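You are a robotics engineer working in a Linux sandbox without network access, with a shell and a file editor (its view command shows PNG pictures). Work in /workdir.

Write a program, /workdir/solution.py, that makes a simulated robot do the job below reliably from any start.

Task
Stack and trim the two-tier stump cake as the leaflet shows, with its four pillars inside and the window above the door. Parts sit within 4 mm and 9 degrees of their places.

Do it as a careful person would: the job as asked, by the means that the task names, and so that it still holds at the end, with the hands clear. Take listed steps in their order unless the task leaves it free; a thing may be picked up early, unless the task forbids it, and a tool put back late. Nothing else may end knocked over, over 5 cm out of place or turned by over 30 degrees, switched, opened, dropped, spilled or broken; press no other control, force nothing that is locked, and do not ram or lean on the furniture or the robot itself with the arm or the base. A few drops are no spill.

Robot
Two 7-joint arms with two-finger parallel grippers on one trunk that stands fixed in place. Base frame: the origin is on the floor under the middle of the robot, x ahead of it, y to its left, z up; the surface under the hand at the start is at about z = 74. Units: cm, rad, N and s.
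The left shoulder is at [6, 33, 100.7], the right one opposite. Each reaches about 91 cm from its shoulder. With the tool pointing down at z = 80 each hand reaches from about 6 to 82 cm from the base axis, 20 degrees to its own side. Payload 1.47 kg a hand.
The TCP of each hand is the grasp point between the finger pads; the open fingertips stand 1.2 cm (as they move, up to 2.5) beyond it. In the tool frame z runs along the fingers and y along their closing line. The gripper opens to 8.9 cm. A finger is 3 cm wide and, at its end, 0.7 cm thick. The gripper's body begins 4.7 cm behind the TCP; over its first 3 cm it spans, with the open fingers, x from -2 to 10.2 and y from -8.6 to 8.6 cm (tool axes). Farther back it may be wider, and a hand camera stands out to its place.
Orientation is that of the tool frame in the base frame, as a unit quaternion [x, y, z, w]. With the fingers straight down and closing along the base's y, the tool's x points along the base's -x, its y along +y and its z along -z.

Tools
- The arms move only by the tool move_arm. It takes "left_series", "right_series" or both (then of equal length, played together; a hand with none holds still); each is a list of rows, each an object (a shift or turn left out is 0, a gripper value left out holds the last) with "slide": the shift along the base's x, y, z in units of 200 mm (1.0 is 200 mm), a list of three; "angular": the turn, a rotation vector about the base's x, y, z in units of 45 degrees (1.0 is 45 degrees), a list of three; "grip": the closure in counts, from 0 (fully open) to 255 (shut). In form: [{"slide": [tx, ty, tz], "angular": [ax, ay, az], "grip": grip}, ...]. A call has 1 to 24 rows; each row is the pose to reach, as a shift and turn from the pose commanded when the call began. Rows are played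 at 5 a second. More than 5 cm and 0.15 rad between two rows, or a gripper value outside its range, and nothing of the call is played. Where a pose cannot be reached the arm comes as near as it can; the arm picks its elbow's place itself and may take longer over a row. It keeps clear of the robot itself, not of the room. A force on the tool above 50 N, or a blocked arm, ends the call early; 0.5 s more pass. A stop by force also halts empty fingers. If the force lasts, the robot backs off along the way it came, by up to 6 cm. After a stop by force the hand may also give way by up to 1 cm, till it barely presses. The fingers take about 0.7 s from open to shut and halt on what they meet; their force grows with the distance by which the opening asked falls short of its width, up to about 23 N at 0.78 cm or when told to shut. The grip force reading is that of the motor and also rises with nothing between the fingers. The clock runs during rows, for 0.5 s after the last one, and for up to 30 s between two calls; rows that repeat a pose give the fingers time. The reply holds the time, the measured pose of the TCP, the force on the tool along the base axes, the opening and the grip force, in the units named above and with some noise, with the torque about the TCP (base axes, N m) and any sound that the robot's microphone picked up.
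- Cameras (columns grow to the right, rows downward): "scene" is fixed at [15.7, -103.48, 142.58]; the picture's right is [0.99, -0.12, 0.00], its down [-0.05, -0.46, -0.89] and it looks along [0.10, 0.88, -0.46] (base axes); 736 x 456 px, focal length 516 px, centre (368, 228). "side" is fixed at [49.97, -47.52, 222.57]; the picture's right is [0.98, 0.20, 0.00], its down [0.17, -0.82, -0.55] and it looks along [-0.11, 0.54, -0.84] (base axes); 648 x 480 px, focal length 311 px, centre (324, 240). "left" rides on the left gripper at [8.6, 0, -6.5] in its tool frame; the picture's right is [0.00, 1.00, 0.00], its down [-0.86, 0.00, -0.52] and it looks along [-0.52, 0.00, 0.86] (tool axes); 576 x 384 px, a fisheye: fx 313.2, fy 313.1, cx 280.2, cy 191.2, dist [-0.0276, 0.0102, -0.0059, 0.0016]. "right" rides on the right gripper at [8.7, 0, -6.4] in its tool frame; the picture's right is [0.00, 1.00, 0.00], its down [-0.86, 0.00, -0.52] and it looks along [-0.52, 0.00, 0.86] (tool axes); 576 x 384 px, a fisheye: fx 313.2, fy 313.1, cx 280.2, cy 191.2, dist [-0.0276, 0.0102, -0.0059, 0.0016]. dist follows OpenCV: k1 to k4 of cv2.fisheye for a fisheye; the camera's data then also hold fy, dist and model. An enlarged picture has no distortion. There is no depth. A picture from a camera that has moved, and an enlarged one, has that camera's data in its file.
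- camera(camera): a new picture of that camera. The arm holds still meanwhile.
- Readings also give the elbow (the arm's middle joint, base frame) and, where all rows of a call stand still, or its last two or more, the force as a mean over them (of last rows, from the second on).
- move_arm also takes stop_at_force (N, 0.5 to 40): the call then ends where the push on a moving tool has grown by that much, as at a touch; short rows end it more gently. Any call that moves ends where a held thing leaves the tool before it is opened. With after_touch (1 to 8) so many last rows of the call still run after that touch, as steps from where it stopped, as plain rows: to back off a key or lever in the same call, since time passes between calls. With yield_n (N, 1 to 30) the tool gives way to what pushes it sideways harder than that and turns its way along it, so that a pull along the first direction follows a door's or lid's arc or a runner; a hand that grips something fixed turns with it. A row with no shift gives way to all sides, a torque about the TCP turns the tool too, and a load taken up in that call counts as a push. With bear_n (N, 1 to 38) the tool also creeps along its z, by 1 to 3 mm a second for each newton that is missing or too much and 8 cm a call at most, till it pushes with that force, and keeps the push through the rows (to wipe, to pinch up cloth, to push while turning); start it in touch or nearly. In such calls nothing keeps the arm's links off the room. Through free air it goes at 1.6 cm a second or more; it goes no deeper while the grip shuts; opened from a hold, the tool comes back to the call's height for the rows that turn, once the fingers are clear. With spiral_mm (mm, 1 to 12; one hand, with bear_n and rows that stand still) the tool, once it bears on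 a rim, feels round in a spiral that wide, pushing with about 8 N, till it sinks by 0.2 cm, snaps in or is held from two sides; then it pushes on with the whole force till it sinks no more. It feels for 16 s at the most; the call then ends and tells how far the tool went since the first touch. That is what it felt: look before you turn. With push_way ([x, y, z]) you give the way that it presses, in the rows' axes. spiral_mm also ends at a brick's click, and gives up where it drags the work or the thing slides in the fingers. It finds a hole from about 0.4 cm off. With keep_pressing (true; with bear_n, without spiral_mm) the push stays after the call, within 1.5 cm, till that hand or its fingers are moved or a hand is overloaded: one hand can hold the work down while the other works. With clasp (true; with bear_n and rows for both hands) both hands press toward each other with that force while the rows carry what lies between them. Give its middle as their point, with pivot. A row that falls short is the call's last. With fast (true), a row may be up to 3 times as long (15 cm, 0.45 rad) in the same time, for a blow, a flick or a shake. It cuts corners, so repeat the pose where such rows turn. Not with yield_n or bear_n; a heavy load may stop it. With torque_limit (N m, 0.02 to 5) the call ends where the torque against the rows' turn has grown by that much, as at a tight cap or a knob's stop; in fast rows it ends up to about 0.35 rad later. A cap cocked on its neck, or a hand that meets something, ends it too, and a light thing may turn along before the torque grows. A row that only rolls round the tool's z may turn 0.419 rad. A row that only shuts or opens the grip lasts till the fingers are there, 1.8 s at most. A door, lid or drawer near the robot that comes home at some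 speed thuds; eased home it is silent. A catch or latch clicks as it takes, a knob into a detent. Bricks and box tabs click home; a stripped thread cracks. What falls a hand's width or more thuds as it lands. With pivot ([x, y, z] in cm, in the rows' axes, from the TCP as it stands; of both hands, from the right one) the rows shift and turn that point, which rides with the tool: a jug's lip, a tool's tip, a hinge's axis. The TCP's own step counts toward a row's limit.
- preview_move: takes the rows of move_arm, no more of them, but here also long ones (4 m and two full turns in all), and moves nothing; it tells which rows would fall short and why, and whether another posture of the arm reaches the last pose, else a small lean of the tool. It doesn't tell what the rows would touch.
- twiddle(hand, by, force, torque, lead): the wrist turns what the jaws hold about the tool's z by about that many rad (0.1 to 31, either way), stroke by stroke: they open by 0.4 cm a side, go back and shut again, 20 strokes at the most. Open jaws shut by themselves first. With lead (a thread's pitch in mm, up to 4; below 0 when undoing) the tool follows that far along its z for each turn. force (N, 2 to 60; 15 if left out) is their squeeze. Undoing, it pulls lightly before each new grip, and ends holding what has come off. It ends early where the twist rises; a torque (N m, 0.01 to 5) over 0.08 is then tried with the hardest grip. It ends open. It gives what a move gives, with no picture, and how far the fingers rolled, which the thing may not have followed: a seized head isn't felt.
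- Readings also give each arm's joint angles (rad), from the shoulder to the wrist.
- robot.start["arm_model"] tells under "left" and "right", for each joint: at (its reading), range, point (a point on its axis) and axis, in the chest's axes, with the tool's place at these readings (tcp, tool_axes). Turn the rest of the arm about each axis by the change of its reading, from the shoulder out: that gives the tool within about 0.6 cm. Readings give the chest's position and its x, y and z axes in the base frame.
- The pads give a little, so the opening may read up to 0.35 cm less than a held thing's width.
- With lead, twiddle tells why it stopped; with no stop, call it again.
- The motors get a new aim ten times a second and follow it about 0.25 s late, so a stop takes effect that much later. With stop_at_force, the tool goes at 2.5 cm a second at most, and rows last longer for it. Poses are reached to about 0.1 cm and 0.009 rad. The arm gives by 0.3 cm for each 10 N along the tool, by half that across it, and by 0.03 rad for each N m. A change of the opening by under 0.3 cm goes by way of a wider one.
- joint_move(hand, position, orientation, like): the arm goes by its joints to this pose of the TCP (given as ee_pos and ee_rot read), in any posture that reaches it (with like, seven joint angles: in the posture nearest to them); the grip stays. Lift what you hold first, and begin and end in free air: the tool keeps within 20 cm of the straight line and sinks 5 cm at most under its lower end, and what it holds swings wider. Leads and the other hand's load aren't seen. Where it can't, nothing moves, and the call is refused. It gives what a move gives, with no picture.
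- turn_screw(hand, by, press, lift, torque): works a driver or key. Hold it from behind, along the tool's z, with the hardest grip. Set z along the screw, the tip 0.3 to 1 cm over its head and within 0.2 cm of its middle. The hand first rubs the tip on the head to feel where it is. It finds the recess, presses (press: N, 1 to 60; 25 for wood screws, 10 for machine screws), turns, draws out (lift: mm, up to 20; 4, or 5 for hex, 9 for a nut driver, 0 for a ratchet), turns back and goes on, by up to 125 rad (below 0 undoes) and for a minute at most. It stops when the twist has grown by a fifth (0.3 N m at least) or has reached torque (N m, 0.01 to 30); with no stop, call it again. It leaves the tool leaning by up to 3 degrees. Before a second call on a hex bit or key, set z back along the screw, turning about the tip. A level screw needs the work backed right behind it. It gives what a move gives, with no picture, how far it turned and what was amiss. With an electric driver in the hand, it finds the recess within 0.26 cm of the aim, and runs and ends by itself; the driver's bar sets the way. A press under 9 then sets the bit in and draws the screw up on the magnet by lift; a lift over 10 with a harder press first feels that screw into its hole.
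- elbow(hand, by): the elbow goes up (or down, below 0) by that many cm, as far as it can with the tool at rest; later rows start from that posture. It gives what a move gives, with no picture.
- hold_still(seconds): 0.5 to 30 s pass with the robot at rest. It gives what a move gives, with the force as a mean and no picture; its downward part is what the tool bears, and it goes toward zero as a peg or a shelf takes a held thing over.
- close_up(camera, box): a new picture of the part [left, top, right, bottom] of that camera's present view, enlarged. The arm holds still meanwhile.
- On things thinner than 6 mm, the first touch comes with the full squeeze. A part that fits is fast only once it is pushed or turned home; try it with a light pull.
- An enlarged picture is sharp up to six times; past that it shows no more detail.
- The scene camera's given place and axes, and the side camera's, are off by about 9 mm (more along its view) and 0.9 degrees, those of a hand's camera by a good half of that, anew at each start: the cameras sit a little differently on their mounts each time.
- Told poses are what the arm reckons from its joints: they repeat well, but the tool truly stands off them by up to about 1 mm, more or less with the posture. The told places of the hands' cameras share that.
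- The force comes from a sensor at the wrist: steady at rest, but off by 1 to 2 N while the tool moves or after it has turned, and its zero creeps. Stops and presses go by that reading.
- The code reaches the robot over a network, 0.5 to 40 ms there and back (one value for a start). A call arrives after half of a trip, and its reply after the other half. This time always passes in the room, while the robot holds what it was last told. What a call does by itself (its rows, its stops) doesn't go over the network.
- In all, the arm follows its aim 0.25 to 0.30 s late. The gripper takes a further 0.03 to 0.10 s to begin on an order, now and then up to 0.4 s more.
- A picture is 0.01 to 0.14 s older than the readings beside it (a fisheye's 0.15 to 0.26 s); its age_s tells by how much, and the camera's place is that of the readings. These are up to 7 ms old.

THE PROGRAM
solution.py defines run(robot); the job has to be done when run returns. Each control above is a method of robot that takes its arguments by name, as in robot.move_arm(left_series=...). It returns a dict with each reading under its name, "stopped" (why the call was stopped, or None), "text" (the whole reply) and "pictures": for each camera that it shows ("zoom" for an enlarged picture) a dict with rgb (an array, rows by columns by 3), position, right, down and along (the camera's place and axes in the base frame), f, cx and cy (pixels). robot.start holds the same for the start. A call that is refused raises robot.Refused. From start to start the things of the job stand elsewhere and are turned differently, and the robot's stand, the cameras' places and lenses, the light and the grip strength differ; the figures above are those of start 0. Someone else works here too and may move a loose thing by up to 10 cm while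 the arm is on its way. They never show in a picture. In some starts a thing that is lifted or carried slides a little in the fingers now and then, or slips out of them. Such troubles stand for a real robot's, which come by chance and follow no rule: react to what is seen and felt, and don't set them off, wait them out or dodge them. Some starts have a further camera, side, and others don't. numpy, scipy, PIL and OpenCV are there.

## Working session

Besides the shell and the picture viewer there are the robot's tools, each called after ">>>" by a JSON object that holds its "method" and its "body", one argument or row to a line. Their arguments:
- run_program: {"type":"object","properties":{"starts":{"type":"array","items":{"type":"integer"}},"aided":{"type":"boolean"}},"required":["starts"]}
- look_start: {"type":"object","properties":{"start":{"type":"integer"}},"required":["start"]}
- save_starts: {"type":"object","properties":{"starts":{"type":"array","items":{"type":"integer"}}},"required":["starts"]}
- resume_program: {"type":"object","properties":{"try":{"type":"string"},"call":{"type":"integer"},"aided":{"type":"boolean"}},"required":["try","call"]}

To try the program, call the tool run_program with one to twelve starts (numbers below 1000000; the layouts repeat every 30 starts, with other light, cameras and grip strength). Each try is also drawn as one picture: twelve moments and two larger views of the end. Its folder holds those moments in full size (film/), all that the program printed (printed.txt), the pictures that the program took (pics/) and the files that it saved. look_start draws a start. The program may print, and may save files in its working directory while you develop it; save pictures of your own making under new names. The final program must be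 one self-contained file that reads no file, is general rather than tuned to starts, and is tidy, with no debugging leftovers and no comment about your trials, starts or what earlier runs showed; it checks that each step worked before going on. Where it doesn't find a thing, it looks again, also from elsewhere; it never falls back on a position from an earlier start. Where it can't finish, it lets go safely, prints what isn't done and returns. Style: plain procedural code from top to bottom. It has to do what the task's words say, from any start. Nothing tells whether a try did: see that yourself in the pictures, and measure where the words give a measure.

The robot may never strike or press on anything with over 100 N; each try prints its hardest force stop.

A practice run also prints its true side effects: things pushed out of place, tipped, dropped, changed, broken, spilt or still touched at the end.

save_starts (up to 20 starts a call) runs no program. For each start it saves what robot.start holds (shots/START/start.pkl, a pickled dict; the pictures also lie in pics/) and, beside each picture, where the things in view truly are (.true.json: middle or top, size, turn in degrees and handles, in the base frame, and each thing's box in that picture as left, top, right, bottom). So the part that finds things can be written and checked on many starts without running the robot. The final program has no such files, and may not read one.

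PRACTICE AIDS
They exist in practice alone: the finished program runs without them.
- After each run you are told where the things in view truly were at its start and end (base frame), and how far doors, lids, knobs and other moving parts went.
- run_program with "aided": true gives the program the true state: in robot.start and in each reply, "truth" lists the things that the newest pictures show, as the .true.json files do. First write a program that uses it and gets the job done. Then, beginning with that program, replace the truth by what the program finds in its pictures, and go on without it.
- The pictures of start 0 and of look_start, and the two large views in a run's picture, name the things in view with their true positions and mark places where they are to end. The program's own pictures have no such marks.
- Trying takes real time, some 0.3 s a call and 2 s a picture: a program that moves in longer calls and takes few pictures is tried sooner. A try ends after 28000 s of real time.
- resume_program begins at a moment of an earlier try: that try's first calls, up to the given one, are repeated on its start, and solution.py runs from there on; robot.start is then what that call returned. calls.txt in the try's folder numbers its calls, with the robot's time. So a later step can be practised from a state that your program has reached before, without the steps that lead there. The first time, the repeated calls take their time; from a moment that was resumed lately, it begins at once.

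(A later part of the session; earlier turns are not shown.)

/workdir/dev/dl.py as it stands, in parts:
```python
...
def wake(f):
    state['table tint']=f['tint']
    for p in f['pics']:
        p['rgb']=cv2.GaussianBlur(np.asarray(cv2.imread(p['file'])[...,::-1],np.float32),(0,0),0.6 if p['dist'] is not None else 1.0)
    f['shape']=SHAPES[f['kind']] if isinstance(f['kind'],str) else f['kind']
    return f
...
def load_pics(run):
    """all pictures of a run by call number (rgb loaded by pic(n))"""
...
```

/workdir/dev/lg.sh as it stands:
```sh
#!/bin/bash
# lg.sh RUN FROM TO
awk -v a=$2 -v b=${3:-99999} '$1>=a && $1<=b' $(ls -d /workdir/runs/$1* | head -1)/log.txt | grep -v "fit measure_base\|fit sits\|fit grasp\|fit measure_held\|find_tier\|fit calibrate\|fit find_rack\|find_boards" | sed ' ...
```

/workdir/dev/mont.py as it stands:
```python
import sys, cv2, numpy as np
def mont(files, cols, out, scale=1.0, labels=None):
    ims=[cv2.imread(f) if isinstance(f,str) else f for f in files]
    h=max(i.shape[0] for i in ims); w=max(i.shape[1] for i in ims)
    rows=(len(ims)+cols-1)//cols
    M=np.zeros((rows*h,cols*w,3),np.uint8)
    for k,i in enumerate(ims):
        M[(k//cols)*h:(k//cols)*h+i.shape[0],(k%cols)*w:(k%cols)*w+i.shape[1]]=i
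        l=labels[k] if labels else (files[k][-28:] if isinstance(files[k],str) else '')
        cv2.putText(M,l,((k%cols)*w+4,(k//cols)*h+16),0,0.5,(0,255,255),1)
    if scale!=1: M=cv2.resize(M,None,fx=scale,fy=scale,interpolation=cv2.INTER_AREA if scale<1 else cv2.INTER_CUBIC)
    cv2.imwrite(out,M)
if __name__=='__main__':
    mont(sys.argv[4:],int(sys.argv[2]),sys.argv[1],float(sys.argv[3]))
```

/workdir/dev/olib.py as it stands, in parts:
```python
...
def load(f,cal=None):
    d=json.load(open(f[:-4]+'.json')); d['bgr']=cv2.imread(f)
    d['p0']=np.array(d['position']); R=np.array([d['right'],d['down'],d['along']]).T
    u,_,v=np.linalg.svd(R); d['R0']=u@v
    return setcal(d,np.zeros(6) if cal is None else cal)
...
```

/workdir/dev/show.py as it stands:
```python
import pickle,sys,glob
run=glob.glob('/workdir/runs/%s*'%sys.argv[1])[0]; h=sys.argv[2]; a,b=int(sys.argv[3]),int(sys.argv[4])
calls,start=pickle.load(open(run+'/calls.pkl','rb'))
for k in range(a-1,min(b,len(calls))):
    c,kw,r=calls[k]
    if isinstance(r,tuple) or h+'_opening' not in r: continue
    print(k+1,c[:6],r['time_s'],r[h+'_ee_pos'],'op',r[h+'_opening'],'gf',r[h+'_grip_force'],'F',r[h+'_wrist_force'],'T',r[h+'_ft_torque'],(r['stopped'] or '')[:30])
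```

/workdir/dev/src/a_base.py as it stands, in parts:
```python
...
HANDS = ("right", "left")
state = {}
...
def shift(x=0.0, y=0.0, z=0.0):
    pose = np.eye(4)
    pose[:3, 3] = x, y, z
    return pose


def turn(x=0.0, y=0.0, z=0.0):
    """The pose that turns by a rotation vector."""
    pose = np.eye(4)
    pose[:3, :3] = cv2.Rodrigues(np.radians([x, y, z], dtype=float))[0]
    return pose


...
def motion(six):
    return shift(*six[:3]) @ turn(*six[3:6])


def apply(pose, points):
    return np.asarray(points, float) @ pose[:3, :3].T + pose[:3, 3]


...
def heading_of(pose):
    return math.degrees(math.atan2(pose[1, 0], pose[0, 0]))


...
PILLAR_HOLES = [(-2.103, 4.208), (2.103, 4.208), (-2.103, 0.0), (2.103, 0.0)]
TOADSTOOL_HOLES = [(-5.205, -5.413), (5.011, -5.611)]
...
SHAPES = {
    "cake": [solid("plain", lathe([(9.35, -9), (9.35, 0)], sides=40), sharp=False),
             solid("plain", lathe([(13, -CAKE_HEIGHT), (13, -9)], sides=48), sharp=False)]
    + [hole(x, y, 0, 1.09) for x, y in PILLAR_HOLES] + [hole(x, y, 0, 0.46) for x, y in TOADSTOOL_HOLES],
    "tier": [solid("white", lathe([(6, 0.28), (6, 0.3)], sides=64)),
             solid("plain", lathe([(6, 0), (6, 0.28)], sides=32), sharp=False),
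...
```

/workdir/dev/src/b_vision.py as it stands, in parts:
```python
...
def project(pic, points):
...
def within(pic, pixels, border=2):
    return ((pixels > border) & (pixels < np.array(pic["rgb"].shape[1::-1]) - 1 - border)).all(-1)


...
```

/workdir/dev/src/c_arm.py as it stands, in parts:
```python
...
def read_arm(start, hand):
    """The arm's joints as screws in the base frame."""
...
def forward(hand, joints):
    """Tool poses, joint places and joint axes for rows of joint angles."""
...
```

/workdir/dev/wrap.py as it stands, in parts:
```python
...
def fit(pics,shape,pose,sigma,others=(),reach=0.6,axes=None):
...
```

```bash
cd /workdir/dev && cat > t19.py <<'E'
from dl import *
D={}
for st in (0,1,2,3,4,7,11,14,17,19):
    run='015_start%d'%st
    pic,ns,calls=load_pics(run)
    start=pickle.load(open('/workdir/runs/'+run+'/calls.pkl','rb'))[1]
    fits=pickle.load(open('/workdir/runs/'+run+'/fits.pkl','rb'))
    arm={h:read_arm(start,h) for h in HANDS}
    rec=[]
    off=state['offset']
    for f in fits:
        if f['who'] in('calibrate','measure_base') and f['kind']=='cake' and f['q']>0.8:
            p=dict(f['pics'][0]); n=p['n']; h=p['hand']
            r=calls[n-1][2]
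            if f['who']!='calibrate':
                p['told']=shift(*-off[h])@p['told']
            q=pic(n); t=[t for t in q['truth'] if 'large' in t['name']][0]
            # free fit of the holes
            wake(dict(f,pics=[p]))
            P,s=fit([p],SHAPES['cake'],f['out'],(1,1,1,3,3,3),f['others'],reach=0.3)
            holes=np.array([(x, y, 0) for x, y in PILLAR_HOLES + TOADSTOOL_HOLES])
            rec.append(dict(who=f['who'],n=n,hand=h,pic={k:v for k,v in p.items() if k in('told','f','centre','dist','pose')},px=project(p,apply(P,holes)),ok=within(p,project(p,apply(P,holes)),20),joints=np.array(r[h+'_joint angles']),truth=t,P=P,s=s))
    D[st]=dict(arm=arm,rec=rec)
    print(st,len(rec),rec[0]['truth']['centre'],rec[0]['truth']['yaw'])
pickle.dump(D,open('/tmp/D.pkl','wb'))
E
OMP_NUM_THREADS=1 python3 t19.py
cat > t20.py <<'E'
from dl import *
D=pickle.load(open('/tmp/D.pkl','rb'))
holes=np.array([(x, y, 0) for x, y in PILLAR_HOLES + TOADSTOOL_HOLES])
def solve(st,hand,sj,w=0.04):
    d=D[st]; state['arm']=d['arm']
    R=[r for r in d['rec'] if r['who']=='calibrate' and r['hand']==hand]
    C=R[0]['P']; C=shift(*C[:3,3])@turn(z=heading_of(C))
    J=np.array([r['joints'] for r in R]); F0=forward(hand,J)[0]
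    def err(x):
        places=apply(C@shift(*x[6:9])@turn(z=x[9]),holes)
        dr=forward(hand,J+np.radians(x[10:17]))[0]@inv(F0)
        m=[(project(dict(r['pic'],pose=dr[k]@r['pic']['told']@motion(x[:6])),places)-r['px'])*(r['ok']*norm(C[:3,3]-r['pic']['pose'][:3,3])/r['pic']['f'][0])[:,None]/w for k,r in enumerate(R)]
        return np.r_[np.ravel(m),x[:6]/0.5,x[10:]/sj]
    o=least_squares(err,np.zeros(17)); x=o.x
    P=C@shift(*x[6:9])@turn(z=x[9])
    return x,P,np.sqrt((o.fun[:-13]**2).mean())*w
for st in D:
    t=D[st]['rec'][0]['truth']; c=np.array(t['centre'])+(0,0,5.1)
    for hand in HANDS:
        s='%2d %s'%(st,hand[0])
        for sj,w in((1e-4,.04),(0.1,0.015)):
            x,P,r=solve(st,hand,sj,w); s+=' | %s %.2f rms %.3f m %s'%((P[:3,3]-c).round(2),heading_of(P),r,x[:6].round(1))
        print(s, x[10:].round(2))
E
OMP_NUM_THREADS=1 python3 t20.py
```

```text
Traceback (most recent call last):
  File "/workdir/dev/t19.py", line 19, in <module>
    wake(dict(f,pics=[p]))
    ~~~~^^^^^^^^^^^^^^^^^^
  File "/workdir/dev/dl.py", line 39, in wake
    p['rgb']=cv2.GaussianBlur(np.asarray(cv2.imread(p['file'])[...,::-1],np.float32),(0,0),0.6 if p['dist'] is not None else 1.0)
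                                                    ~^^^^^^^^
KeyError: 'file'
Traceback (most recent call last):
  File "/workdir/dev/t20.py", line 2, in <module>
    D=pickle.load(open('/tmp/D.pkl','rb'))
                  ~~~~^^^^^^^^^^^^^^^^^^^
FileNotFoundError: [Errno 2] No such file or directory: '/tmp/D.pkl'
```

```bash
cd /workdir/dev && sed -i "s/            wake(dict(f,pics=\[p\]))/            p['file']=q['file']; wake(dict(f,pics=[p]))/" t19.py && OMP_NUM_THREADS=1 python3 t19.py && OMP_NUM_THREADS=1 python3 t20.py
```

```text
Traceback (most recent call last):
  File "/workdir/dev/t19.py", line 22, in <module>
    rec.append(dict(who=f['who'],n=n,hand=h,pic={k:v for k,v in p.items() if k in('told','f','centre','dist','pose')},px=project(p,apply(P,holes)),ok=within(p,project(p,apply(P,holes)),20),joints=np.array(r[h+'_joint angles']),truth=t,P=P,s=s))
                                                                                                                                                                                                             ~^^^^^^^^^^^^^^^^^^^
KeyError: 'right_joint angles'
```

```bash
cd /workdir/dev && python3 - <<'E'
import re
s=open('t19.py').read()
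s=s.replace("r=calls[n-1][2]\n","r=next(c[2] for c in calls[n-1::-1] if isinstance(c[2],dict) and h+'_joint angles' in c[2])\n")
open('t19.py','w').write(s)
E
OMP_NUM_THREADS=1 python3 t19.py && OMP_NUM_THREADS=1 python3 t20.py
```

```text
0 23 [54.8, 4.3, 79.1] -176.0
1 23 [46.5, -5.0, 79.1] -92.0
2 23 [59.9, 4.0, 79.1] -91.0
3 20 [52.7, -10.0, 79.1] -90.0
4 23 [52.0, -0.1, 79.1] -89.0
7 41 [51.8, 3.6, 79.1] -90.0
11 23 [58.4, 6.2, 79.1] -88.0
14 23 [62.7, 5.0, 79.1] -90.0
17 23 [54.0, 4.0, 79.1] -88.0
19 23 [62.0, 5.8, 79.1] -87.0
 0 r | [-0.05  0.22  0.02] -175.80 rms 0.009 m [-0.4  0.7 -0.3  0.4  0.2  0. ] | [-0.09  0.29  0.  ] -175.73 rms 0.008 m [-0.4  0.7 -0.3  0.4  0.2  0. ] [ 0.    0.01  0.08 -0.01 -0.03 -0.01 -0.01]
 0 l | [-0.1   0.11 -0.04] -175.81 rms 0.013 m [-0.1 -0.1 -0.2  0.1  0.1 -0.2] | [-0.01  0.15  0.04] -175.65 rms 0.006 m [-0.1 -0.1 -0.2  0.1  0.1 -0.4] [-0.   -0.1  -0.06 -0.02 -0.04 -0.02  0.01]
 1 r | [-0.04  0.16  0.02] -92.23 rms 0.015 m [-0.3  0.5  0.4  0.4 -0.1 -0.1] | [-0.12  0.14  0.13] -91.98 rms 0.008 m [-0.4  0.5  0.4  0.4  0.1 -0.3] [-0.   -0.15 -0.03  0.08  0.05  0.07 -0.02]
 1 l | [-0.18  0.07 -0.05] -92.02 rms 0.017 m [ 0.2 -0.1  0.2  0.5 -0.3  0.1] | [-0.13 -0.04 -0.08] -91.93 rms 0.008 m [ 0.2 -0.1  0.3  0.5 -0.3 -0.1] [ 0.   -0.06  0.06 -0.01 -0.   -0.13 -0.  ]
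 2 r | [-0.07 -0.11 -0.01] -90.54 rms 0.015 m [ 0.4 -0.4 -0.5  0.1 -0.   0.2] | [-0.24  0.03  0.04] -90.36 rms 0.011 m [ 0.4 -0.3 -0.5  0.2  0.   0.3] [ 0.   -0.15  0.2   0.13 -0.03  0.    0.01]
 2 l | [-0.09 -0.01 -0.07] -90.59 rms 0.024 m [-0.4  0.3  0.3 -0.2  0.4  0.2] | [-0.06 -0.11 -0.01] -90.59 rms 0.019 m [-0.5  0.2  0.4 -0.2  0.5  0.2] [ 0.   -0.23  0.06  0.15  0.01 -0.13 -0.01]
 3 r | [-0.17  0.08  0.02] -89.93 rms 0.011 m [ 0.1 -0.3  0.1  0.5  0.2  0. ] | [-0.14  0.05  0.05] -89.94 rms 0.008 m [ 0.1 -0.3  0.1  0.5  0.3  0. ] [ 0.   -0.04 -0.07 -0.01  0.04  0.02 -0.01]
 3 l | [-0.11  0.02  0.01] -90.23 rms 0.016 m [ 0.4 -0.2  0.4  0.1  0.  -0.1] | [-0.07  0.01  0.1 ] -90.05 rms 0.015 m [ 0.4 -0.2  0.5  0.1  0.1 -0.3] [-0.   -0.12 -0.03  0.01  0.02 -0.    0.01]
 4 r | [0.05 0.13 0.01] -88.88 rms 0.013 m [ 0.6  0.2  0.  -0.2  0.5 -0.1] | [-0.01  0.15  0.04] -88.98 rms 0.006 m [ 0.5  0.2  0.  -0.2  0.5  0. ] [-0.   -0.04  0.02  0.03  0.06  0.03 -0.01]
 4 l | [-0.1   0.08 -0.02] -89.23 rms 0.018 m [-0.1  0.5  0.  -0.1 -0.5 -0.4] | [ 0.06  0.04 -0.17] -89.06 rms 0.010 m [-0.1  0.4  0.1 -0.2 -0.4 -0.5] [-0.    0.06 -0.01 -0.07 -0.06 -0.14  0.01]
 7 r | [0.14 0.07 0.02] -90.12 rms 0.018 m [ 0.7 -0.2  0.   0.2  0.3 -0.2] | [-0.04  0.11  0.07] -90.21 rms 0.008 m [ 0.6 -0.1 -0.1  0.3  0.4  0. ] [ 0.   -0.03  0.08  0.04  0.08  0.1  -0.  ]
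 7 l | [ 0.18  0.12 -0.27] -89.69 rms 0.056 m [-0.   0.3  1.  -0.2  0.1 -0.9] | [-0.    0.56 -0.08] -89.92 rms 0.014 m [-0.2  0.3  0.8 -0.5 -0.  -0.3] [-0.   -0.04 -0.31  0.1  -0.01  0.38  0.  ]
11 r | [-0.22 -0.01  0.04] -88.16 rms 0.016 m [ 0.8  0.1 -1.  -0.6 -0.4 -0.4] | [-0.2  -0.06  0.04] -88.23 rms 0.008 m [ 0.7  0.1 -0.9 -0.6 -0.3 -0.4] [-0.   -0.09 -0.07  0.1   0.06 -0.04 -0.01]
11 l | [-0.    0.03 -0.01] -88.23 rms 0.020 m [-0.5 -0.5 -0.8 -0.3 -0.4  0.2] | [-0.05  0.06 -0.03] -88.06 rms 0.007 m [-0.6 -0.4 -0.8 -0.2 -0.2  0.2] [-0.    0.02 -0.06  0.05  0.1   0.01 -0.01]
14 r | [-0.03 -0.09  0.09] -89.60 rms 0.018 m [ 0.3  0.3 -0.7 -0.2  0.3 -0.2] | [-0.08 -0.07  0.1 ] -89.82 rms 0.012 m [ 0.3  0.4 -0.7 -0.2  0.1  0. ] [-0.    0.07  0.02 -0.08  0.06  0.08  0.  ]
14 l | [-0.08  0.04 -0.07] -89.67 rms 0.009 m [ 0.1 -0.1  0.2 -0.3 -0.1  0.4] | [-0.04  0.06 -0.07] -89.89 rms 0.006 m [ 0.1 -0.1  0.2 -0.2 -0.2  0.6] [-0.   -0.05 -0.04  0.06  0.02 -0.08 -0.03]
17 r | [-0.09 -0.16 -0.  ] -88.56 rms 0.016 m [ 0.3  0.   0.3  0.2 -0.   0.3] | [-0.18 -0.21  0.03] -88.55 rms 0.012 m [0.3 0.1 0.2 0.2 0.  0.3] [ 0.   -0.07 -0.    0.12  0.02  0.02  0.  ]
17 l | [-0.03 -0.03 -0.01] -88.35 rms 0.016 m [-0.9 -0.7  1.5  0.6  0.1  0.1] | [-0.01 -0.11 -0.11] -88.49 rms 0.008 m [-0.8 -0.7  1.5  0.6 -0.1  0.1] [-0.   -0.    0.03  0.08  0.04 -0.12 -0.01]
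19 r | [-0.06 -0.11  0.02] -87.03 rms 0.016 m [ 0.  -0.4 -1.5 -0.3  0.1 -0.1] | [-0.05 -0.11  0.02] -87.12 rms 0.013 m [ 0.1 -0.4 -1.5 -0.3  0.1 -0.1] [-0.    0.07 -0.03 -0.08  0.05  0.05  0.  ]
19 l | [-0.08 -0.13 -0.06] -87.19 rms 0.025 m [-0.1 -0.8  0.6 -0.2  0.  -0.1] | [-0.   -0.28 -0.18] -87.46 rms 0.014 m [-0.  -0.9  0.7 -0.1 -0.1 -0.1] [ 0.    0.01  0.15 -0.02 -0.11 -0.16 -0.01]
```

```bash
cd /workdir/dev && cat > t21.py <<'E'
from dl import *
D=pickle.load(open('/tmp/D.pkl','rb'))
holes=np.array([(x, y, 0) for x, y in PILLAR_HOLES + TOADSTOOL_HOLES])
def solve(R,C):
    def err(x):
        places=apply(C@shift(*x[6:9])@turn(z=x[9]),holes)
        m=[(project(dict(r['pic'],pose=r['pic']['told']@motion(x[:6])),places)-r['px'])*(r['ok']*norm(C[:3,3]-r['pic']['pose'][:3,3])/r['pic']['f'][0])[:,None]/0.04 for k,r in enumerate(R)]
        return np.r_[np.ravel(m),x[:6]/0.5]
    o=least_squares(err,np.zeros(10)); x=o.x
    return x,C@shift(*x[6:9])@turn(z=x[9]),o.fun[:-6].reshape(len(R),-1,2)*0.04
d=D[7]; R=[r for r in d['rec'] if r['who']=='calibrate' and r['hand']=='left']
C=R[0]['P']; C=shift(*C[:3,3])@turn(z=heading_of(C))
x,P,res=solve(R,C)
for r,e in zip(R,res): print(r['n'],r['joints'].round(2),r['pic']['pose'][:3,3].round(1),e.mean(0).round(2),np.sqrt((e**2).mean()).round(3))
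for k in range(6):
    x,P,res=solve(R[:k]+R[k+1:],C); print('without',R[k]['n'],P[:3,3].round(2),round(heading_of(P),2),x[:6].round(1),np.sqrt((res**2).mean()).round(3))
E
OMP_NUM_THREADS=1 python3 t21.py; python3 show.py 015_start7 left 21 44 | cut -c1-200
```

```text
28 [-0.   -0.08  0.13  1.93  0.59  1.27 -1.62] [ 51.2  11.3 117.3] [-0.03 -0.01] 0.026
31 [ 0.77  0.09  0.09  1.96 -0.52  1.06 -2.51] [ 36.7   2.7 102. ] [-0.02  0.05] 0.048
34 [ 0.68 -0.55 -0.01  2.42 -0.09  0.82 -1.95] [ 29.7   5.3 110.5] [ 0.05 -0.08] 0.072
38 [ 0.19  0.45 -0.02  1.18  0.43  1.67  0.22] [ 69.1  15.7 110.4] [-0.07  0.09] 0.082
41 [ 1.02  0.61 -0.04  1.29 -0.51  1.64  1.68] [ 51.6  -5.5 105.3] [ 0.03 -0.06] 0.053
44 [ 1.12  0.39 -0.01  1.36 -0.59  1.7   2.58] [ 39.2  -2.7 115.3] [0.04 0.01] 0.032
without 28 [51.99  3.71 83.93] -89.6 [-0.1  0.3  1.  -0.2  0.1 -1. ] 0.059
without 31 [52.01  3.7  83.94] -90.06 [ 0.1  0.1  0.9 -0.5 -0.2 -0.6] 0.051
without 34 [51.96  3.72 83.87] -89.94 [-0.   0.2  1.  -0.4 -0.1 -0.7] 0.04
without 38 [51.92  3.72 84.02] -90.13 [-0.2  0.4  0.9  0.   0.2 -0.4] 0.033
without 41 [52.01  3.71 83.95] -89.91 [-0.1  0.5  1.1  0.2  0.1 -0.6] 0.05
without 44 [52.    3.71 83.93] -89.81 [ 0.   0.3  1.  -0.1 -0.1 -0.8] 0.058
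21 joint_ 26.9 [33.03, 49.99, 111.98] op 8.88 gf 0.0 F [0.2, -0.3, -0.2] T [0.05, 0.03, 0.0] 
22 joint_ 28.2 [33.05, 49.95, 111.98] op 8.88 gf 0.0 F [0.3, 0.0, -0.1] T [0.01, 0.04, -0.01] 
23 joint_ 30.6 [33.02, 49.98, 111.99] op 8.88 gf 0.1 F [0.3, -0.5, 0.1] T [0.08, 0.05, -0.02] 
24 move_a 32.5 [33.02, 49.98, 111.99] op 8.88 gf 0.2 F [0.4, -0.3, -0.1] T [0.04, 0.05, -0.01] 
25 joint_ 34.6 [46.12, 34.7, 109.62] op 8.88 gf 0.0 F [0.3, -0.2, 0.1] T [0.03, 0.05, -0.02] 
26 joint_ 35.9 [51.24, 15.27, 107.26] op 8.88 gf 0.1 F [-0.3, -0.1, -0.1] T [0.01, -0.03, 0.03] 
27 move_a 37.9 [51.22, 15.19, 107.35] op 8.88 gf 0.0 F [0.1, -0.1, -0.4] T [-0.01, 0.02, -0.02] 
29 joint_ 40.0 [46.37, -0.11, 98.24] op 8.88 gf 0.1 F [0.1, 0.2, 0.2] T [-0.04, 0.02, -0.02] 
30 move_a 41.2 [46.38, -0.14, 98.28] op 8.88 gf 0.1 F [0.4, 0.1, 0.2] T [-0.01, 0.05, -0.01] 
32 joint_ 42.9 [39.38, 7.96, 106.73] op 8.88 gf 0.1 F [0.0, 0.2, -0.4] T [-0.02, -0.04, -0.01] 
33 move_a 44.1 [39.4, 7.96, 106.81] op 8.88 gf 0.1 F [0.2, 0.0, -0.2] T [-0.01, 0.02, -0.02] 
35 joint_ 46.3 [49.9, 9.29, 108.47] op 8.88 gf 0.1 F [0.6, -0.3, 0.3] T [0.05, 0.08, -0.02] 
36 joint_ 48.3 [59.4, 13.29, 106.76] op 8.88 gf 0.0 F [0.6, -0.2, 0.3] T [0.06, 0.08, -0.06] 
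37 move_a 49.5 [59.27, 13.3, 106.75] op 8.88 gf 0.0 F [0.7, -0.1, 0.2] T [0.02, 0.1, -0.06] 
39 joint_ 52.1 [46.71, -5.55, 95.64] op 8.88 gf 0.1 F [0.2, -0.3, -0.6] T [0.07, 0.03, 0.05] 
40 move_a 53.2 [46.75, -5.5, 95.65] op 8.88 gf 0.2 F [0.6, -0.4, -0.3] T [0.08, 0.09, 0.07] 
42 joint_ 55.2 [41.63, -6.87, 105.74] op 8.88 gf 0.1 F [0.1, -0.3, -0.1] T [0.04, 0.02, 0.01] 
43 move_a 56.4 [41.63, -6.9, 105.66] op 8.88 gf 0.1 F [0.3, -0.2, -0.4] T [0.06, 0.03, 0.03] 
```

```bash
cd /workdir/dev && cat > t22.py <<'E'
from dl import *
D=pickle.load(open('/tmp/D.pkl','rb'))
holes=np.array([(x, y, 0) for x, y in PILLAR_HOLES + TOADSTOOL_HOLES])
def miss(r,dr,mount,C):
    return (project(dict(r['pic'],pose=dr@r['pic']['told']@mount),apply(C,holes))-r['px'])*(r['ok']*norm(C[:3,3]-r['pic']['pose'][:3,3])/r['pic']['f'][0])[:,None]
def drift(h,J,o): return forward(h,J+np.radians(o))[0]@inv(forward(h,J)[0])
def solve(st,sj,w,sz):
    d=D[st]; state['arm']=d['arm']
    R={h:[r for r in d['rec'] if r['who']=='calibrate' and r['hand']==h] for h in HANDS}
    C=R['right'][0]['P']; C=shift(*C[:2,3],84.2)@turn(z=heading_of(C))
    J={h:np.array([r['joints'] for r in R[h]]) for h in HANDS}
    def err(x):
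        P=C@shift(*x[:3])@turn(z=x[3]); out=[x[2:3]/sz]
        for h,y in zip(HANDS,x[4:].reshape(2,13)):
            out+=[miss(r,dr,motion(y[:6]),P).ravel()/w for r,dr in zip(R[h],drift(h,J[h],y[6:]))]+[y/np.r_[.45,.45,.8,.35,.35,.35,sj]]
        return np.concatenate(out)
    x=least_squares(err,np.zeros(30)).x
    P=C@shift(*x[:3])@turn(z=x[3]); Y=dict(zip(HANDS,x[4:].reshape(2,13)))
    H=[r for r in d['rec'] if r['who']!='calibrate'][:5]
    ho=[np.sqrt((miss(r,drift(r['hand'],r['joints'][None],Y[r['hand']][6:])[0],motion(Y[r['hand']][:6]),P)**2).sum(1).mean()) for r in H]
    tcp={h:np.mean([(dr@F-F)[:3,3] for dr,F in zip(drift(h,J[h],Y[h][6:]),forward(h,J[h])[0])],0) for h in HANDS}
    return P,Y,ho,tcp
for name,sj,w,sz in (('none',[1e-3]*7,.04,9),('eq.05',[.05]*7,.02,9),('eq.1',[.1]*7,.02,9),('wrist',[.04,.04,.06,.05,.12,.12,.1],.02,9),('wrist+z',[.04,.04,.06,.05,.12,.12,.1],.02,.1)):
    E=[];HO=[]
    for st in D:
        t=D[st]['rec'][0]['truth']; c=np.array(t['centre'])+(0,0,5.1)
        P,Y,ho,tcp=solve(st,np.array(sj),w,sz); E.append(P[:3,3]-c); HO+=ho
        if st==7 or name=='wrist': print('   ',st,(P[:3,3]-c).round(2),round(heading_of(P),2),np.round(ho,2),'tcp',tcp['right'].round(2),tcp['left'].round(2), Y['left'].round(2) if st==7 else '')
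    print(name,'cake rms',np.sqrt(np.mean(np.square(E),0)).round(3),'heldout',np.sqrt(np.mean(np.square(HO))).round(3),np.max(HO).round(2))
E
OMP_NUM_THREADS=1 python3 t22.py
```

```text
    7 [ 0.16  0.11 -0.14] -89.99 [0.08 0.06 0.08 0.07 0.04] tcp [-0.  0. -0.] [0. 0. 0.] [-0.08  0.34  0.93 -0.12  0.08 -0.56 -0.   -0.   -0.   -0.   -0.    0.    0.  ]
none cake rms [0.095 0.098 0.058] heldout 0.098 0.26
    7 [-0.1   0.3  -0.07] -90.13 [0.05 0.04 0.05 0.1  0.03] tcp [-0.18  0.2  -0.09] [-0.13  0.1  -0.02] [-0.12  0.31  0.79 -0.4  -0.04 -0.46  0.16 -0.1  -0.15  0.12 -0.04  0.31  0.01]
eq.05 cake rms [0.089 0.154 0.042] heldout 0.041 0.1
    7 [-0.15  0.3  -0.02] -90.15 [0.06 0.06 0.07 0.11 0.04] tcp [-0.21  0.22 -0.07] [-0.16  0.1   0.  ] [-0.15  0.31  0.76 -0.46 -0.01 -0.4   0.26 -0.13 -0.24  0.12 -0.02  0.38  0.02]
eq.1 cake rms [0.097 0.171 0.044] heldout 0.043 0.11
    0 [-0.01  0.19 -0.  ] -175.78 [0.04 0.05 0.02 0.02 0.06] tcp [ 0.03 -0.02 -0.01] [0.06 0.07 0.06] 
    1 [-0.07  0.06 -0.01] -91.99 [0.03 0.04 0.01 0.04 0.03] tcp [ 0.01 -0.08 -0.07] [0.07 0.03 0.1 ] 
    2 [-0.08 -0.11 -0.09] -90.58 [0.07 0.04 0.06 0.05 0.03] tcp [-0.01 -0.   -0.05] [-0.02 -0.07  0.03] 
    3 [-0.13  0.03  0.05] -90.07 [0.03 0.04 0.04 0.03 0.04] tcp [ 0.03 -0.07  0.03] [-0.01 -0.    0.02] 
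    4 [ 0.02  0.11 -0.04] -89.09 [0.04 0.02 0.03 0.06 0.06] tcp [-0.   -0.02 -0.06] [0.06 0.03 0.06] 
    7 [-0.11  0.33 -0.04] -90.14 [0.06 0.05 0.06 0.11 0.03] tcp [-0.2   0.22 -0.05] [-0.12  0.12 -0.01] [-0.14  0.3   0.76 -0.45 -0.02 -0.4   0.15 -0.07 -0.16  0.06 -0.04  0.38  0.02]
    11 [-0.13 -0.06 -0.03] -88.25 [0.02 0.03 0.02 0.03 0.03] tcp [ 0.05 -0.06 -0.02] [-0.07 -0.08 -0.06] 
    14 [-0.09 -0.02 -0.02] -89.8 [0.02 0.05 0.05 0.03 0.03] tcp [-0.04  0.06 -0.09] [-0.03 -0.05  0.05] 
    17 [-0.11 -0.21 -0.02] -88.53 [0.05 0.05 0.05 0.05 0.03] tcp [-0.   -0.03 -0.03] [-0.07 -0.14  0.01] 
    19 [ 0.01 -0.19 -0.08] -87.34 [0.04 0.01 0.06 0.04 0.04] tcp [ 0.06 -0.07 -0.08] [ 0.02 -0.05  0.06] 
wrist cake rms [0.088 0.159 0.045] heldout 0.043 0.11
    7 [-0.11  0.33 -0.03] -90.14 [0.06 0.05 0.06 0.11 0.03] tcp [-0.2   0.22 -0.05] [-0.12  0.11 -0.  ] [-0.14  0.3   0.76 -0.45 -0.02 -0.39  0.15 -0.08 -0.16  0.06 -0.04  0.38  0.02]
wrist+z cake rms [0.088 0.159 0.041] heldout 0.043 0.11
```

```bash
cd /workdir/dev && grep -n "FALSE\|FAILED\|False\|SOUND" ../runs/015_start{0,1,2,4,11,14,17,19}/log.txt | cut -c9-150; ./lg.sh 015_start0 272 345
```

```text
015_start0/log.txt:128: 293   468      glide -> FALSE
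015_start0/log.txt:129: 293   468     free_move -> FAILED right to [57.6, 8.19, 97.9] h150.0 t175.0 from [52.64, -30.13, 88.06] h131.6 t174.4
015_start0/log.txt:130: 296   474   measure_base -> False ERR [-0.05, 0.21, 0.07] yaw -176/-176 tilt 0/0
015_start0/log.txt:131: 296   474  insert -> FALSE
015_start1/log.txt:125: 282   474  plan_for -> right fam3 c4.9 final False w6.0 pick [26.51, -41.23, 76.71] h-168.5 t172.2 put [55.72, -24.0, 
015_start1/log.txt:146: 333   569   inspect -> FALSE
015_start2/log.txt:112: 214   345  plan_for -> right fam24 c2.7 final False w5.0 pick [40.53, 12.92, 78.56] h150.0 t179.4 put [41.49, 15.34, 7
015_start4/log.txt:129: 275   457   inspect -> FALSE
015_start11/log.txt:164: 360   575  plan_for -> left fam480 c4.3 final False w2.5 pick [76.7, 30.99, 77.0] h5.7 t162.5 put [48.18, 46.5, 77.08
015_start14/log.txt:99: 218   353  plan_for -> right fam12 c3.8 final False w5.0 pick [56.85, 22.32, 78.83] h-9.3 t152.2 put [61.71, -44.97, 7
015_start14/log.txt:120: 278   464   inspect -> FALSE
015_start14/log.txt:132: 316   524  plan_for -> right fam7 c0.8 final False w6.0 pick [45.68, 15.22, 76.6] h171.4 t178.1 put [46.67, 17.55, 76
015_start14/log.txt:182: 459   777  plan_for -> left fam600 c7.5 final False w4.4 pick [86.77, 31.45, 77.4] h-27.9 t132.4 put [49.54, 48.14, 7
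 273 436 sits -> home [0.06, -0.01, -0.07, 2.2, -0.1, -0.2] ERR [-0.1, 0.16, 0.09] yaw -108/-108 tilt 2/3
 273 436 fit_part === fungus
 281 446 recognise -> fungus [42.42, -40.13, 74.58] h-145.6 t0.4 0.98 n2
 281 446 plan_for -> right fam88 c4.8 final True w6.0 pick [41.38, -38.59, 76.98] h124.4 t176.0 put [46.24, 11.73, 83.34] h139.7 t176.0
 290 463 grasp -> True open 4.48 gf 12.8 at [42.44, -40.16, 74.59] h-145.6 t0.3 ERR [-0.03, 0.15, 0.04] yaw -146/-146 tilt 0/0
 293 468 stop stopped in row 8 (right hand): the held thing left the tool [52.64, -30.13, 88.06] F [-0.4, 0.4, -0.2]
 293 468 glide -> FALSE
 293 468 free_move -> FAILED right to [57.6, 8.19, 97.9] h150.0 t175.0 from [52.64, -30.13, 88.06] h131.6 t174.4
 296 474 measure_base -> False ERR [-0.05, 0.21, 0.07] yaw -176/-176 tilt 0/0
 296 474 insert -> FALSE
 298 477 take_stock 
 320 506 find_rack -> [66.82, 31.9, 74.02] h-82.7 t0.0
 320 506 recognise -> fungus [52.66, -17.75, 75.6] h-52.4 t0.8 0.46 n4
 320 506 recognise -> fungus [46.49, -38.51, 75.34] h-129.4 t12.0 0.27 n4
 320 506 recognise -> fungus [45.36, -40.97, 74.68] h-132.2 t14.6 0.07 n3
 320 506 recognise -> toadstool [66.89, 50.63, 74.8] h138.9 t73.1 0.53 n3
 320 506 recognise -> toadstool [50.52, 40.14, 74.8] h4.5 t71.8 0.68 n2
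 329 528 recognise -> fungus [52.63, -17.75, 75.39] h-52.1 t0.6 0.86 n2
 329 528 plan_for -> right fam0 c3.8 final True w6.0 pick [51.17, -18.91, 77.38] h-142.2 t175.7 put [46.24, 11.73, 82.94] h139.7 t176.0
 336 541 grasp -> True open 4.48 gf 11.7 at [52.66, -17.74, 75.4] h-52.1 t0.5 ERR [-0.04, 0.18, 0.05] yaw -52/-52 tilt 1/0
 343 557 measure_base -> True ERR [-0.07, 0.25, 0.06] yaw -176/-176 tilt 0/0
```

```bash
cd /workdir/dev && cat > t23.py <<'E'
import pickle,sys,glob,numpy as np
from numpy.linalg import norm
for run in sys.argv[1:]:
  for d in sorted(glob.glob('/workdir/runs/%s*'%run)):
    try: calls,start=pickle.load(open(d+'/calls.pkl','rb'))
    except Exception: continue
    L=open(d+'/log.txt').read().split('\n')
    grasps=[(int(l.split()[0]),np.array(eval(l.split(' at ')[1].split(' h')[0]))) for l in L if 'grasp ->' in l and ' at [' in l]
    seen=[]; out=[]
    for n,c in enumerate([(0,0,start)]+calls):
        if not isinstance(c[2],dict) or 'truth' not in c[2] or (n and c[0] not in('camera','close_up')): continue
        T=c[2]['truth']; T=T['things'] if isinstance(T,dict) else T
        for t in T:
            if 'centre' not in t: continue
            p=np.array(t['centre'])
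            if n==0: seen.append([t['name'],p,n]); continue
            old=[s for s in seen if s[0]==t['name']]
            m=[s for s in old if norm(s[1]-p)<0.45]
            if m: m[0][2]=n; continue
            seen.append([t['name'],p,n])
            if p[2]<82 and old:
                near=min(old,key=lambda s:norm(s[1]-p))
                if norm(near[1]-p)<13 and abs(near[1][2]-p[2])<1.2 and not any(near[2]-8<=g<=n and norm(q[:2]-near[1][:2])<3 for g,q in grasps):
                    out.append('%s %s->%s calls %d-%d'%(t['name'],near[1].round(1).tolist(),p.round(1).tolist(),near[2],n))
    print(d.split('/')[-1],*[o for o in out if 'pillar' not in o or True][:5],sep='\n    ')
E
python3 t23.py 015
```

```text
015_start0
    cake pillar [57.2, 0.4, 79.8]->[53.1, 0.0, 79.8] calls 116-116
    cake pillar [57.2, 0.4, 79.8]->[56.8, 4.5, 79.8] calls 142-142
    cake pillar [56.8, 4.5, 79.8]->[52.7, 4.2, 79.8] calls 166-166
    marzipan fairy door [53.7, 17.9, 78.5]->[54.0, 14.0, 77.8] calls 227-235
    marzipan shelf fungus [42.0, 8.7, 79.0]->[45.8, 7.2, 78.2] calls 265-273
015_start1
    cake pillar [50.6, -3.1, 79.8]->[50.5, -7.2, 79.8] calls 117-117
    cake pillar [50.6, -3.1, 79.8]->[46.4, -2.8, 79.8] calls 141-141
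    cake pillar [50.5, -7.2, 79.8]->[46.2, -7.1, 79.8] calls 165-165
    marzipan fairy door [33.1, -4.6, 78.5]->[37.2, -4.7, 77.8] calls 231-239
    marzipan shelf fungus [40.8, -17.1, 79.0]->[42.5, -13.6, 78.2] calls 268-275
015_start11
    cake pillar [62.4, 8.5, 79.8]->[62.6, 4.3, 79.8] calls 118-118
    cake pillar [62.4, 8.5, 79.8]->[58.3, 8.2, 79.8] calls 142-142
    cake pillar [58.3, 8.2, 79.8]->[58.4, 4.2, 79.8] calls 165-165
    marzipan fairy door [44.8, 5.8, 78.5]->[49.1, 6.0, 77.8] calls 228-236
    marzipan shelf fungus [53.5, -6.5, 78.8]->[55.1, -2.7, 78.2] calls 266-274
015_start14
    cake pillar [66.8, 7.2, 79.8]->[66.8, 2.9, 79.8] calls 118-118
    cake pillar [66.8, 7.2, 79.8]->[62.6, 7.1, 79.8] calls 144-144
    cake pillar [66.8, 2.9, 79.8]->[62.7, 2.9, 79.8] calls 170-170
    marzipan fairy door [49.4, 4.8, 78.4]->[53.4, 4.9, 77.8] calls 266-274
    marzipan shelf fungus [57.7, -7.6, 79.0]->[59.2, -3.8, 78.2] calls 364-372
015_start17
    cake pillar [58.1, 6.2, 79.8]->[58.2, 2.0, 79.8] calls 153-153
    cake pillar [58.1, 6.2, 79.8]->[53.8, 6.1, 79.8] calls 177-177
    cake pillar [58.2, 2.0, 79.8]->[54.0, 1.9, 79.8] calls 201-201
    marzipan fairy door [40.5, 3.5, 78.5]->[44.7, 3.7, 77.8] calls 267-275
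    marzipan shelf fungus [49.1, -8.8, 79.0]->[50.7, -4.9, 78.2] calls 302-310
015_start19
    cake pillar [66.0, 8.1, 79.8]->[66.1, 3.8, 79.8] calls 118-118
    cake pillar [66.0, 8.1, 79.8]->[61.8, 7.8, 79.8] calls 143-143
    cake pillar [61.8, 7.8, 79.8]->[61.9, 3.6, 79.8] calls 167-167
    marzipan fairy door [48.8, 4.9, 78.5]->[52.7, 5.3, 77.8] calls 236-244
    marzipan shelf fungus [57.5, -7.4, 79.0]->[58.9, -3.2, 78.2] calls 270-278
015_start2
    cake pillar [64.0, 6.1, 79.8]->[64.0, 1.9, 79.8] calls 118-118
    cake pillar [64.0, 6.1, 79.8]->[59.9, 6.0, 79.8] calls 143-143
    cake pillar [59.9, 6.0, 79.8]->[59.7, 1.9, 79.8] calls 166-166
    marzipan fairy door [46.5, 4.0, 78.5]->[50.6, 4.1, 77.8] calls 270-278
    marzipan shelf fungus [54.8, -8.5, 78.7]->[56.3, -4.8, 78.2] calls 303-311
015_start3
    cake pillar [56.8, -7.9, 79.8]->[56.7, -12.0, 79.8] calls 124-124
    cake pillar [56.8, -7.9, 79.8]->[52.6, -7.9, 79.8] calls 151-151
    cake pillar [56.7, -12.0, 79.8]->[52.6, -12.1, 79.8] calls 177-177
    marzipan fairy door [39.3, -10.0, 78.5]->[43.4, -10.0, 77.8] calls 240-248
    marzipan shelf fungus [47.6, -22.4, 78.9]->[49.1, -18.8, 78.2] calls 278-286
015_start4
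    cake pillar [56.1, 2.2, 79.8]->[56.2, -2.1, 79.8] calls 115-115
    cake pillar [56.1, 2.2, 79.8]->[51.9, 2.0, 79.8] calls 139-139
    cake pillar [51.9, 2.0, 79.8]->[52.0, -2.1, 79.8] calls 162-162
    marzipan fairy door [38.6, -0.3, 78.5]->[42.7, -0.2, 77.8] calls 226-234
    marzipan shelf fungus [47.3, -12.5, 78.9]->[48.6, -8.9, 78.2] calls 262-270
015_start7
    cake pillar [55.9, 5.8, 79.8]->[55.9, 1.4, 79.8] calls 125-125
    cake pillar [55.9, 5.8, 79.8]->[51.7, 5.9, 79.8] calls 149-149
    cake pillar [55.9, 1.4, 79.8]->[51.7, 1.5, 79.8] calls 172-172
    marzipan fairy door [38.4, 3.6, 78.7]->[39.0, 3.5, 78.1] calls 235-240
    marzipan fairy door [39.0, 3.5, 78.1]->[38.6, 3.5, 77.8] calls 244-248
```

```bash
cd /workdir/dev && cat > t23.py <<'E'
import pickle,sys,glob,numpy as np
from numpy.linalg import norm
for run in sys.argv[1:]:
  for d in sorted(glob.glob('/workdir/runs/%s*'%run)):
    try: calls,start=pickle.load(open(d+'/calls.pkl','rb'))
    except Exception: continue
    L=open(d+'/log.txt').read().split('\n')
    own=[np.array(eval(l.split('set_down ')[1].split(' h')[0])) for l in L if 'set_down [' in l]
    seen=[]; out=[]
    for n,c in enumerate([(0,0,start)]+calls):
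        if not isinstance(c[2],dict) or 'truth' not in c[2] or (n and c[0] not in('camera','close_up')): continue
        T=c[2]['truth']; T=T['things'] if isinstance(T,dict) else T
        T=[t for t in T if 'centre' in t]
        for t in T:
            if 'large' in t['name']: cake=np.array(t['centre'])
        for t in T:
            p=np.array(t['centre'])
            if any(s[0]==t['name'] and norm(s[1]-p)<0.6 for s in seen): continue
            seen.append([t['name'],p,n])
            if n and ('large' in t['name'] or norm(p[:2]-cake[:2])>15) and p[2]<81.5 and not any(norm(o[:2]-p[:2])<4 for o in own):
                old=[s for s in seen[:-1] if s[0]==t['name']]
                near=min(old,key=lambda s:norm(s[1]-p)) if old else None
                out.append('%d %s %s from %s'%(n,t['name'],p.round(1).tolist(),near and near[1].round(1).tolist()))
    print(d.split('/')[-1],*out[:5],sep='\n    ')
E
python3 t23.py 015 012 009
```

```text
015_start0
    8 pastry ring [66.3, -20.3, 76.0] from None
    11 marble marzipan board [48.6, -26.4, 74.4] from None
    49 pillar block [66.8, 31.8, 75.4] from None
    296 marzipan shelf fungus [46.4, -38.8, 75.5] from [42.4, -40.2, 74.7]
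    371 marzipan shelf fungus [46.8, -37.0, 75.5] from [46.4, -38.8, 75.5]
015_start1
    8 marble marzipan board [39.1, -32.4, 74.4] from None
    28 pillar block [56.7, 23.4, 75.4] from None
    61 pastry ring [50.9, -36.1, 76.0] from None
015_start11
    8 pastry ring [64.5, -18.2, 76.0] from None
    11 marble marzipan board [47.9, -23.1, 74.4] from None
    44 pillar block [63.0, 33.7, 75.4] from None
015_start14
    4 pastry ring [70.6, -19.5, 76.0] from None
    41 marble marzipan board [52.1, -22.8, 74.4] from None
    50 pillar block [67.6, 33.0, 75.4] from None
015_start17
    8 pastry ring [59.2, -23.0, 76.0] from None
    70 pillar block [61.6, 32.5, 75.4] from None
    79 marble marzipan board [40.6, -25.4, 74.4] from None
015_start19
    4 pastry ring [70.7, -19.4, 76.0] from None
    37 marble marzipan board [52.3, -25.5, 74.4] from None
    49 pillar block [71.3, 35.4, 75.4] from None
015_start2
    7 pastry ring [65.3, -22.0, 76.0] from None
    19 pillar block [61.3, 32.4, 75.4] from None
    30 marble door board [46.8, 33.8, 74.4] from None
015_start3
    31 pillar block [59.9, 19.5, 75.4] from None
    46 marble door board [44.7, 18.6, 74.4] from None
    62 pastry ring [61.5, -38.8, 76.0] from None
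015_start4
    4 marble marzipan board [42.2, -28.5, 74.4] from None
    13 pastry ring [61.6, -31.9, 76.0] from None
    48 pillar block [60.7, 33.0, 75.4] from None
015_start7
    8 marble marzipan board [44.5, -25.4, 74.4] from None
    14 pastry ring [58.1, -26.0, 76.0] from None
    28 pillar block [57.7, 31.2, 75.4] from None
012_start1
    24 pillar block [56.7, 23.4, 75.4] from None
    56 pastry ring [50.9, -36.1, 76.0] from None
012_start2
    7 pastry ring [65.3, -22.0, 76.0] from None
    19 pillar block [61.3, 32.4, 75.4] from None
    27 marble door board [46.8, 33.8, 74.4] from None
    456 marzipan shelf fungus [40.3, -29.1, 74.7] from [47.5, -29.6, 75.7]
012_start4
    4 marble marzipan board [42.2, -28.5, 74.4] from None
    13 pastry ring [61.6, -31.9, 76.0] from None
    45 pillar block [60.7, 33.0, 75.4] from None
012_start5
    7 marble marzipan board [41.4, -18.1, 74.4] from None
    13 pastry ring [60.8, -17.6, 76.0] from None
    36 pillar block [60.3, 38.2, 75.4] from None
    186 small stump tier [61.3, -18.0, 80.6] from [60.8, -17.6, 80.6]
009_start1
    7 marble marzipan board [39.1, -32.4, 74.4] from None
    24 pillar block [56.7, 23.4, 75.4] from None
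    56 pastry ring [50.9, -36.1, 76.0] from None
009_start2
    7 pastry ring [65.3, -22.0, 76.0] from None
    19 pillar block [61.3, 32.4, 75.4] from None
    27 marble door board [46.8, 33.8, 74.4] from None
009_start4
    4 marble marzipan board [42.2, -28.5, 74.4] from None
    45 pillar block [60.7, 33.0, 75.4] from None
```

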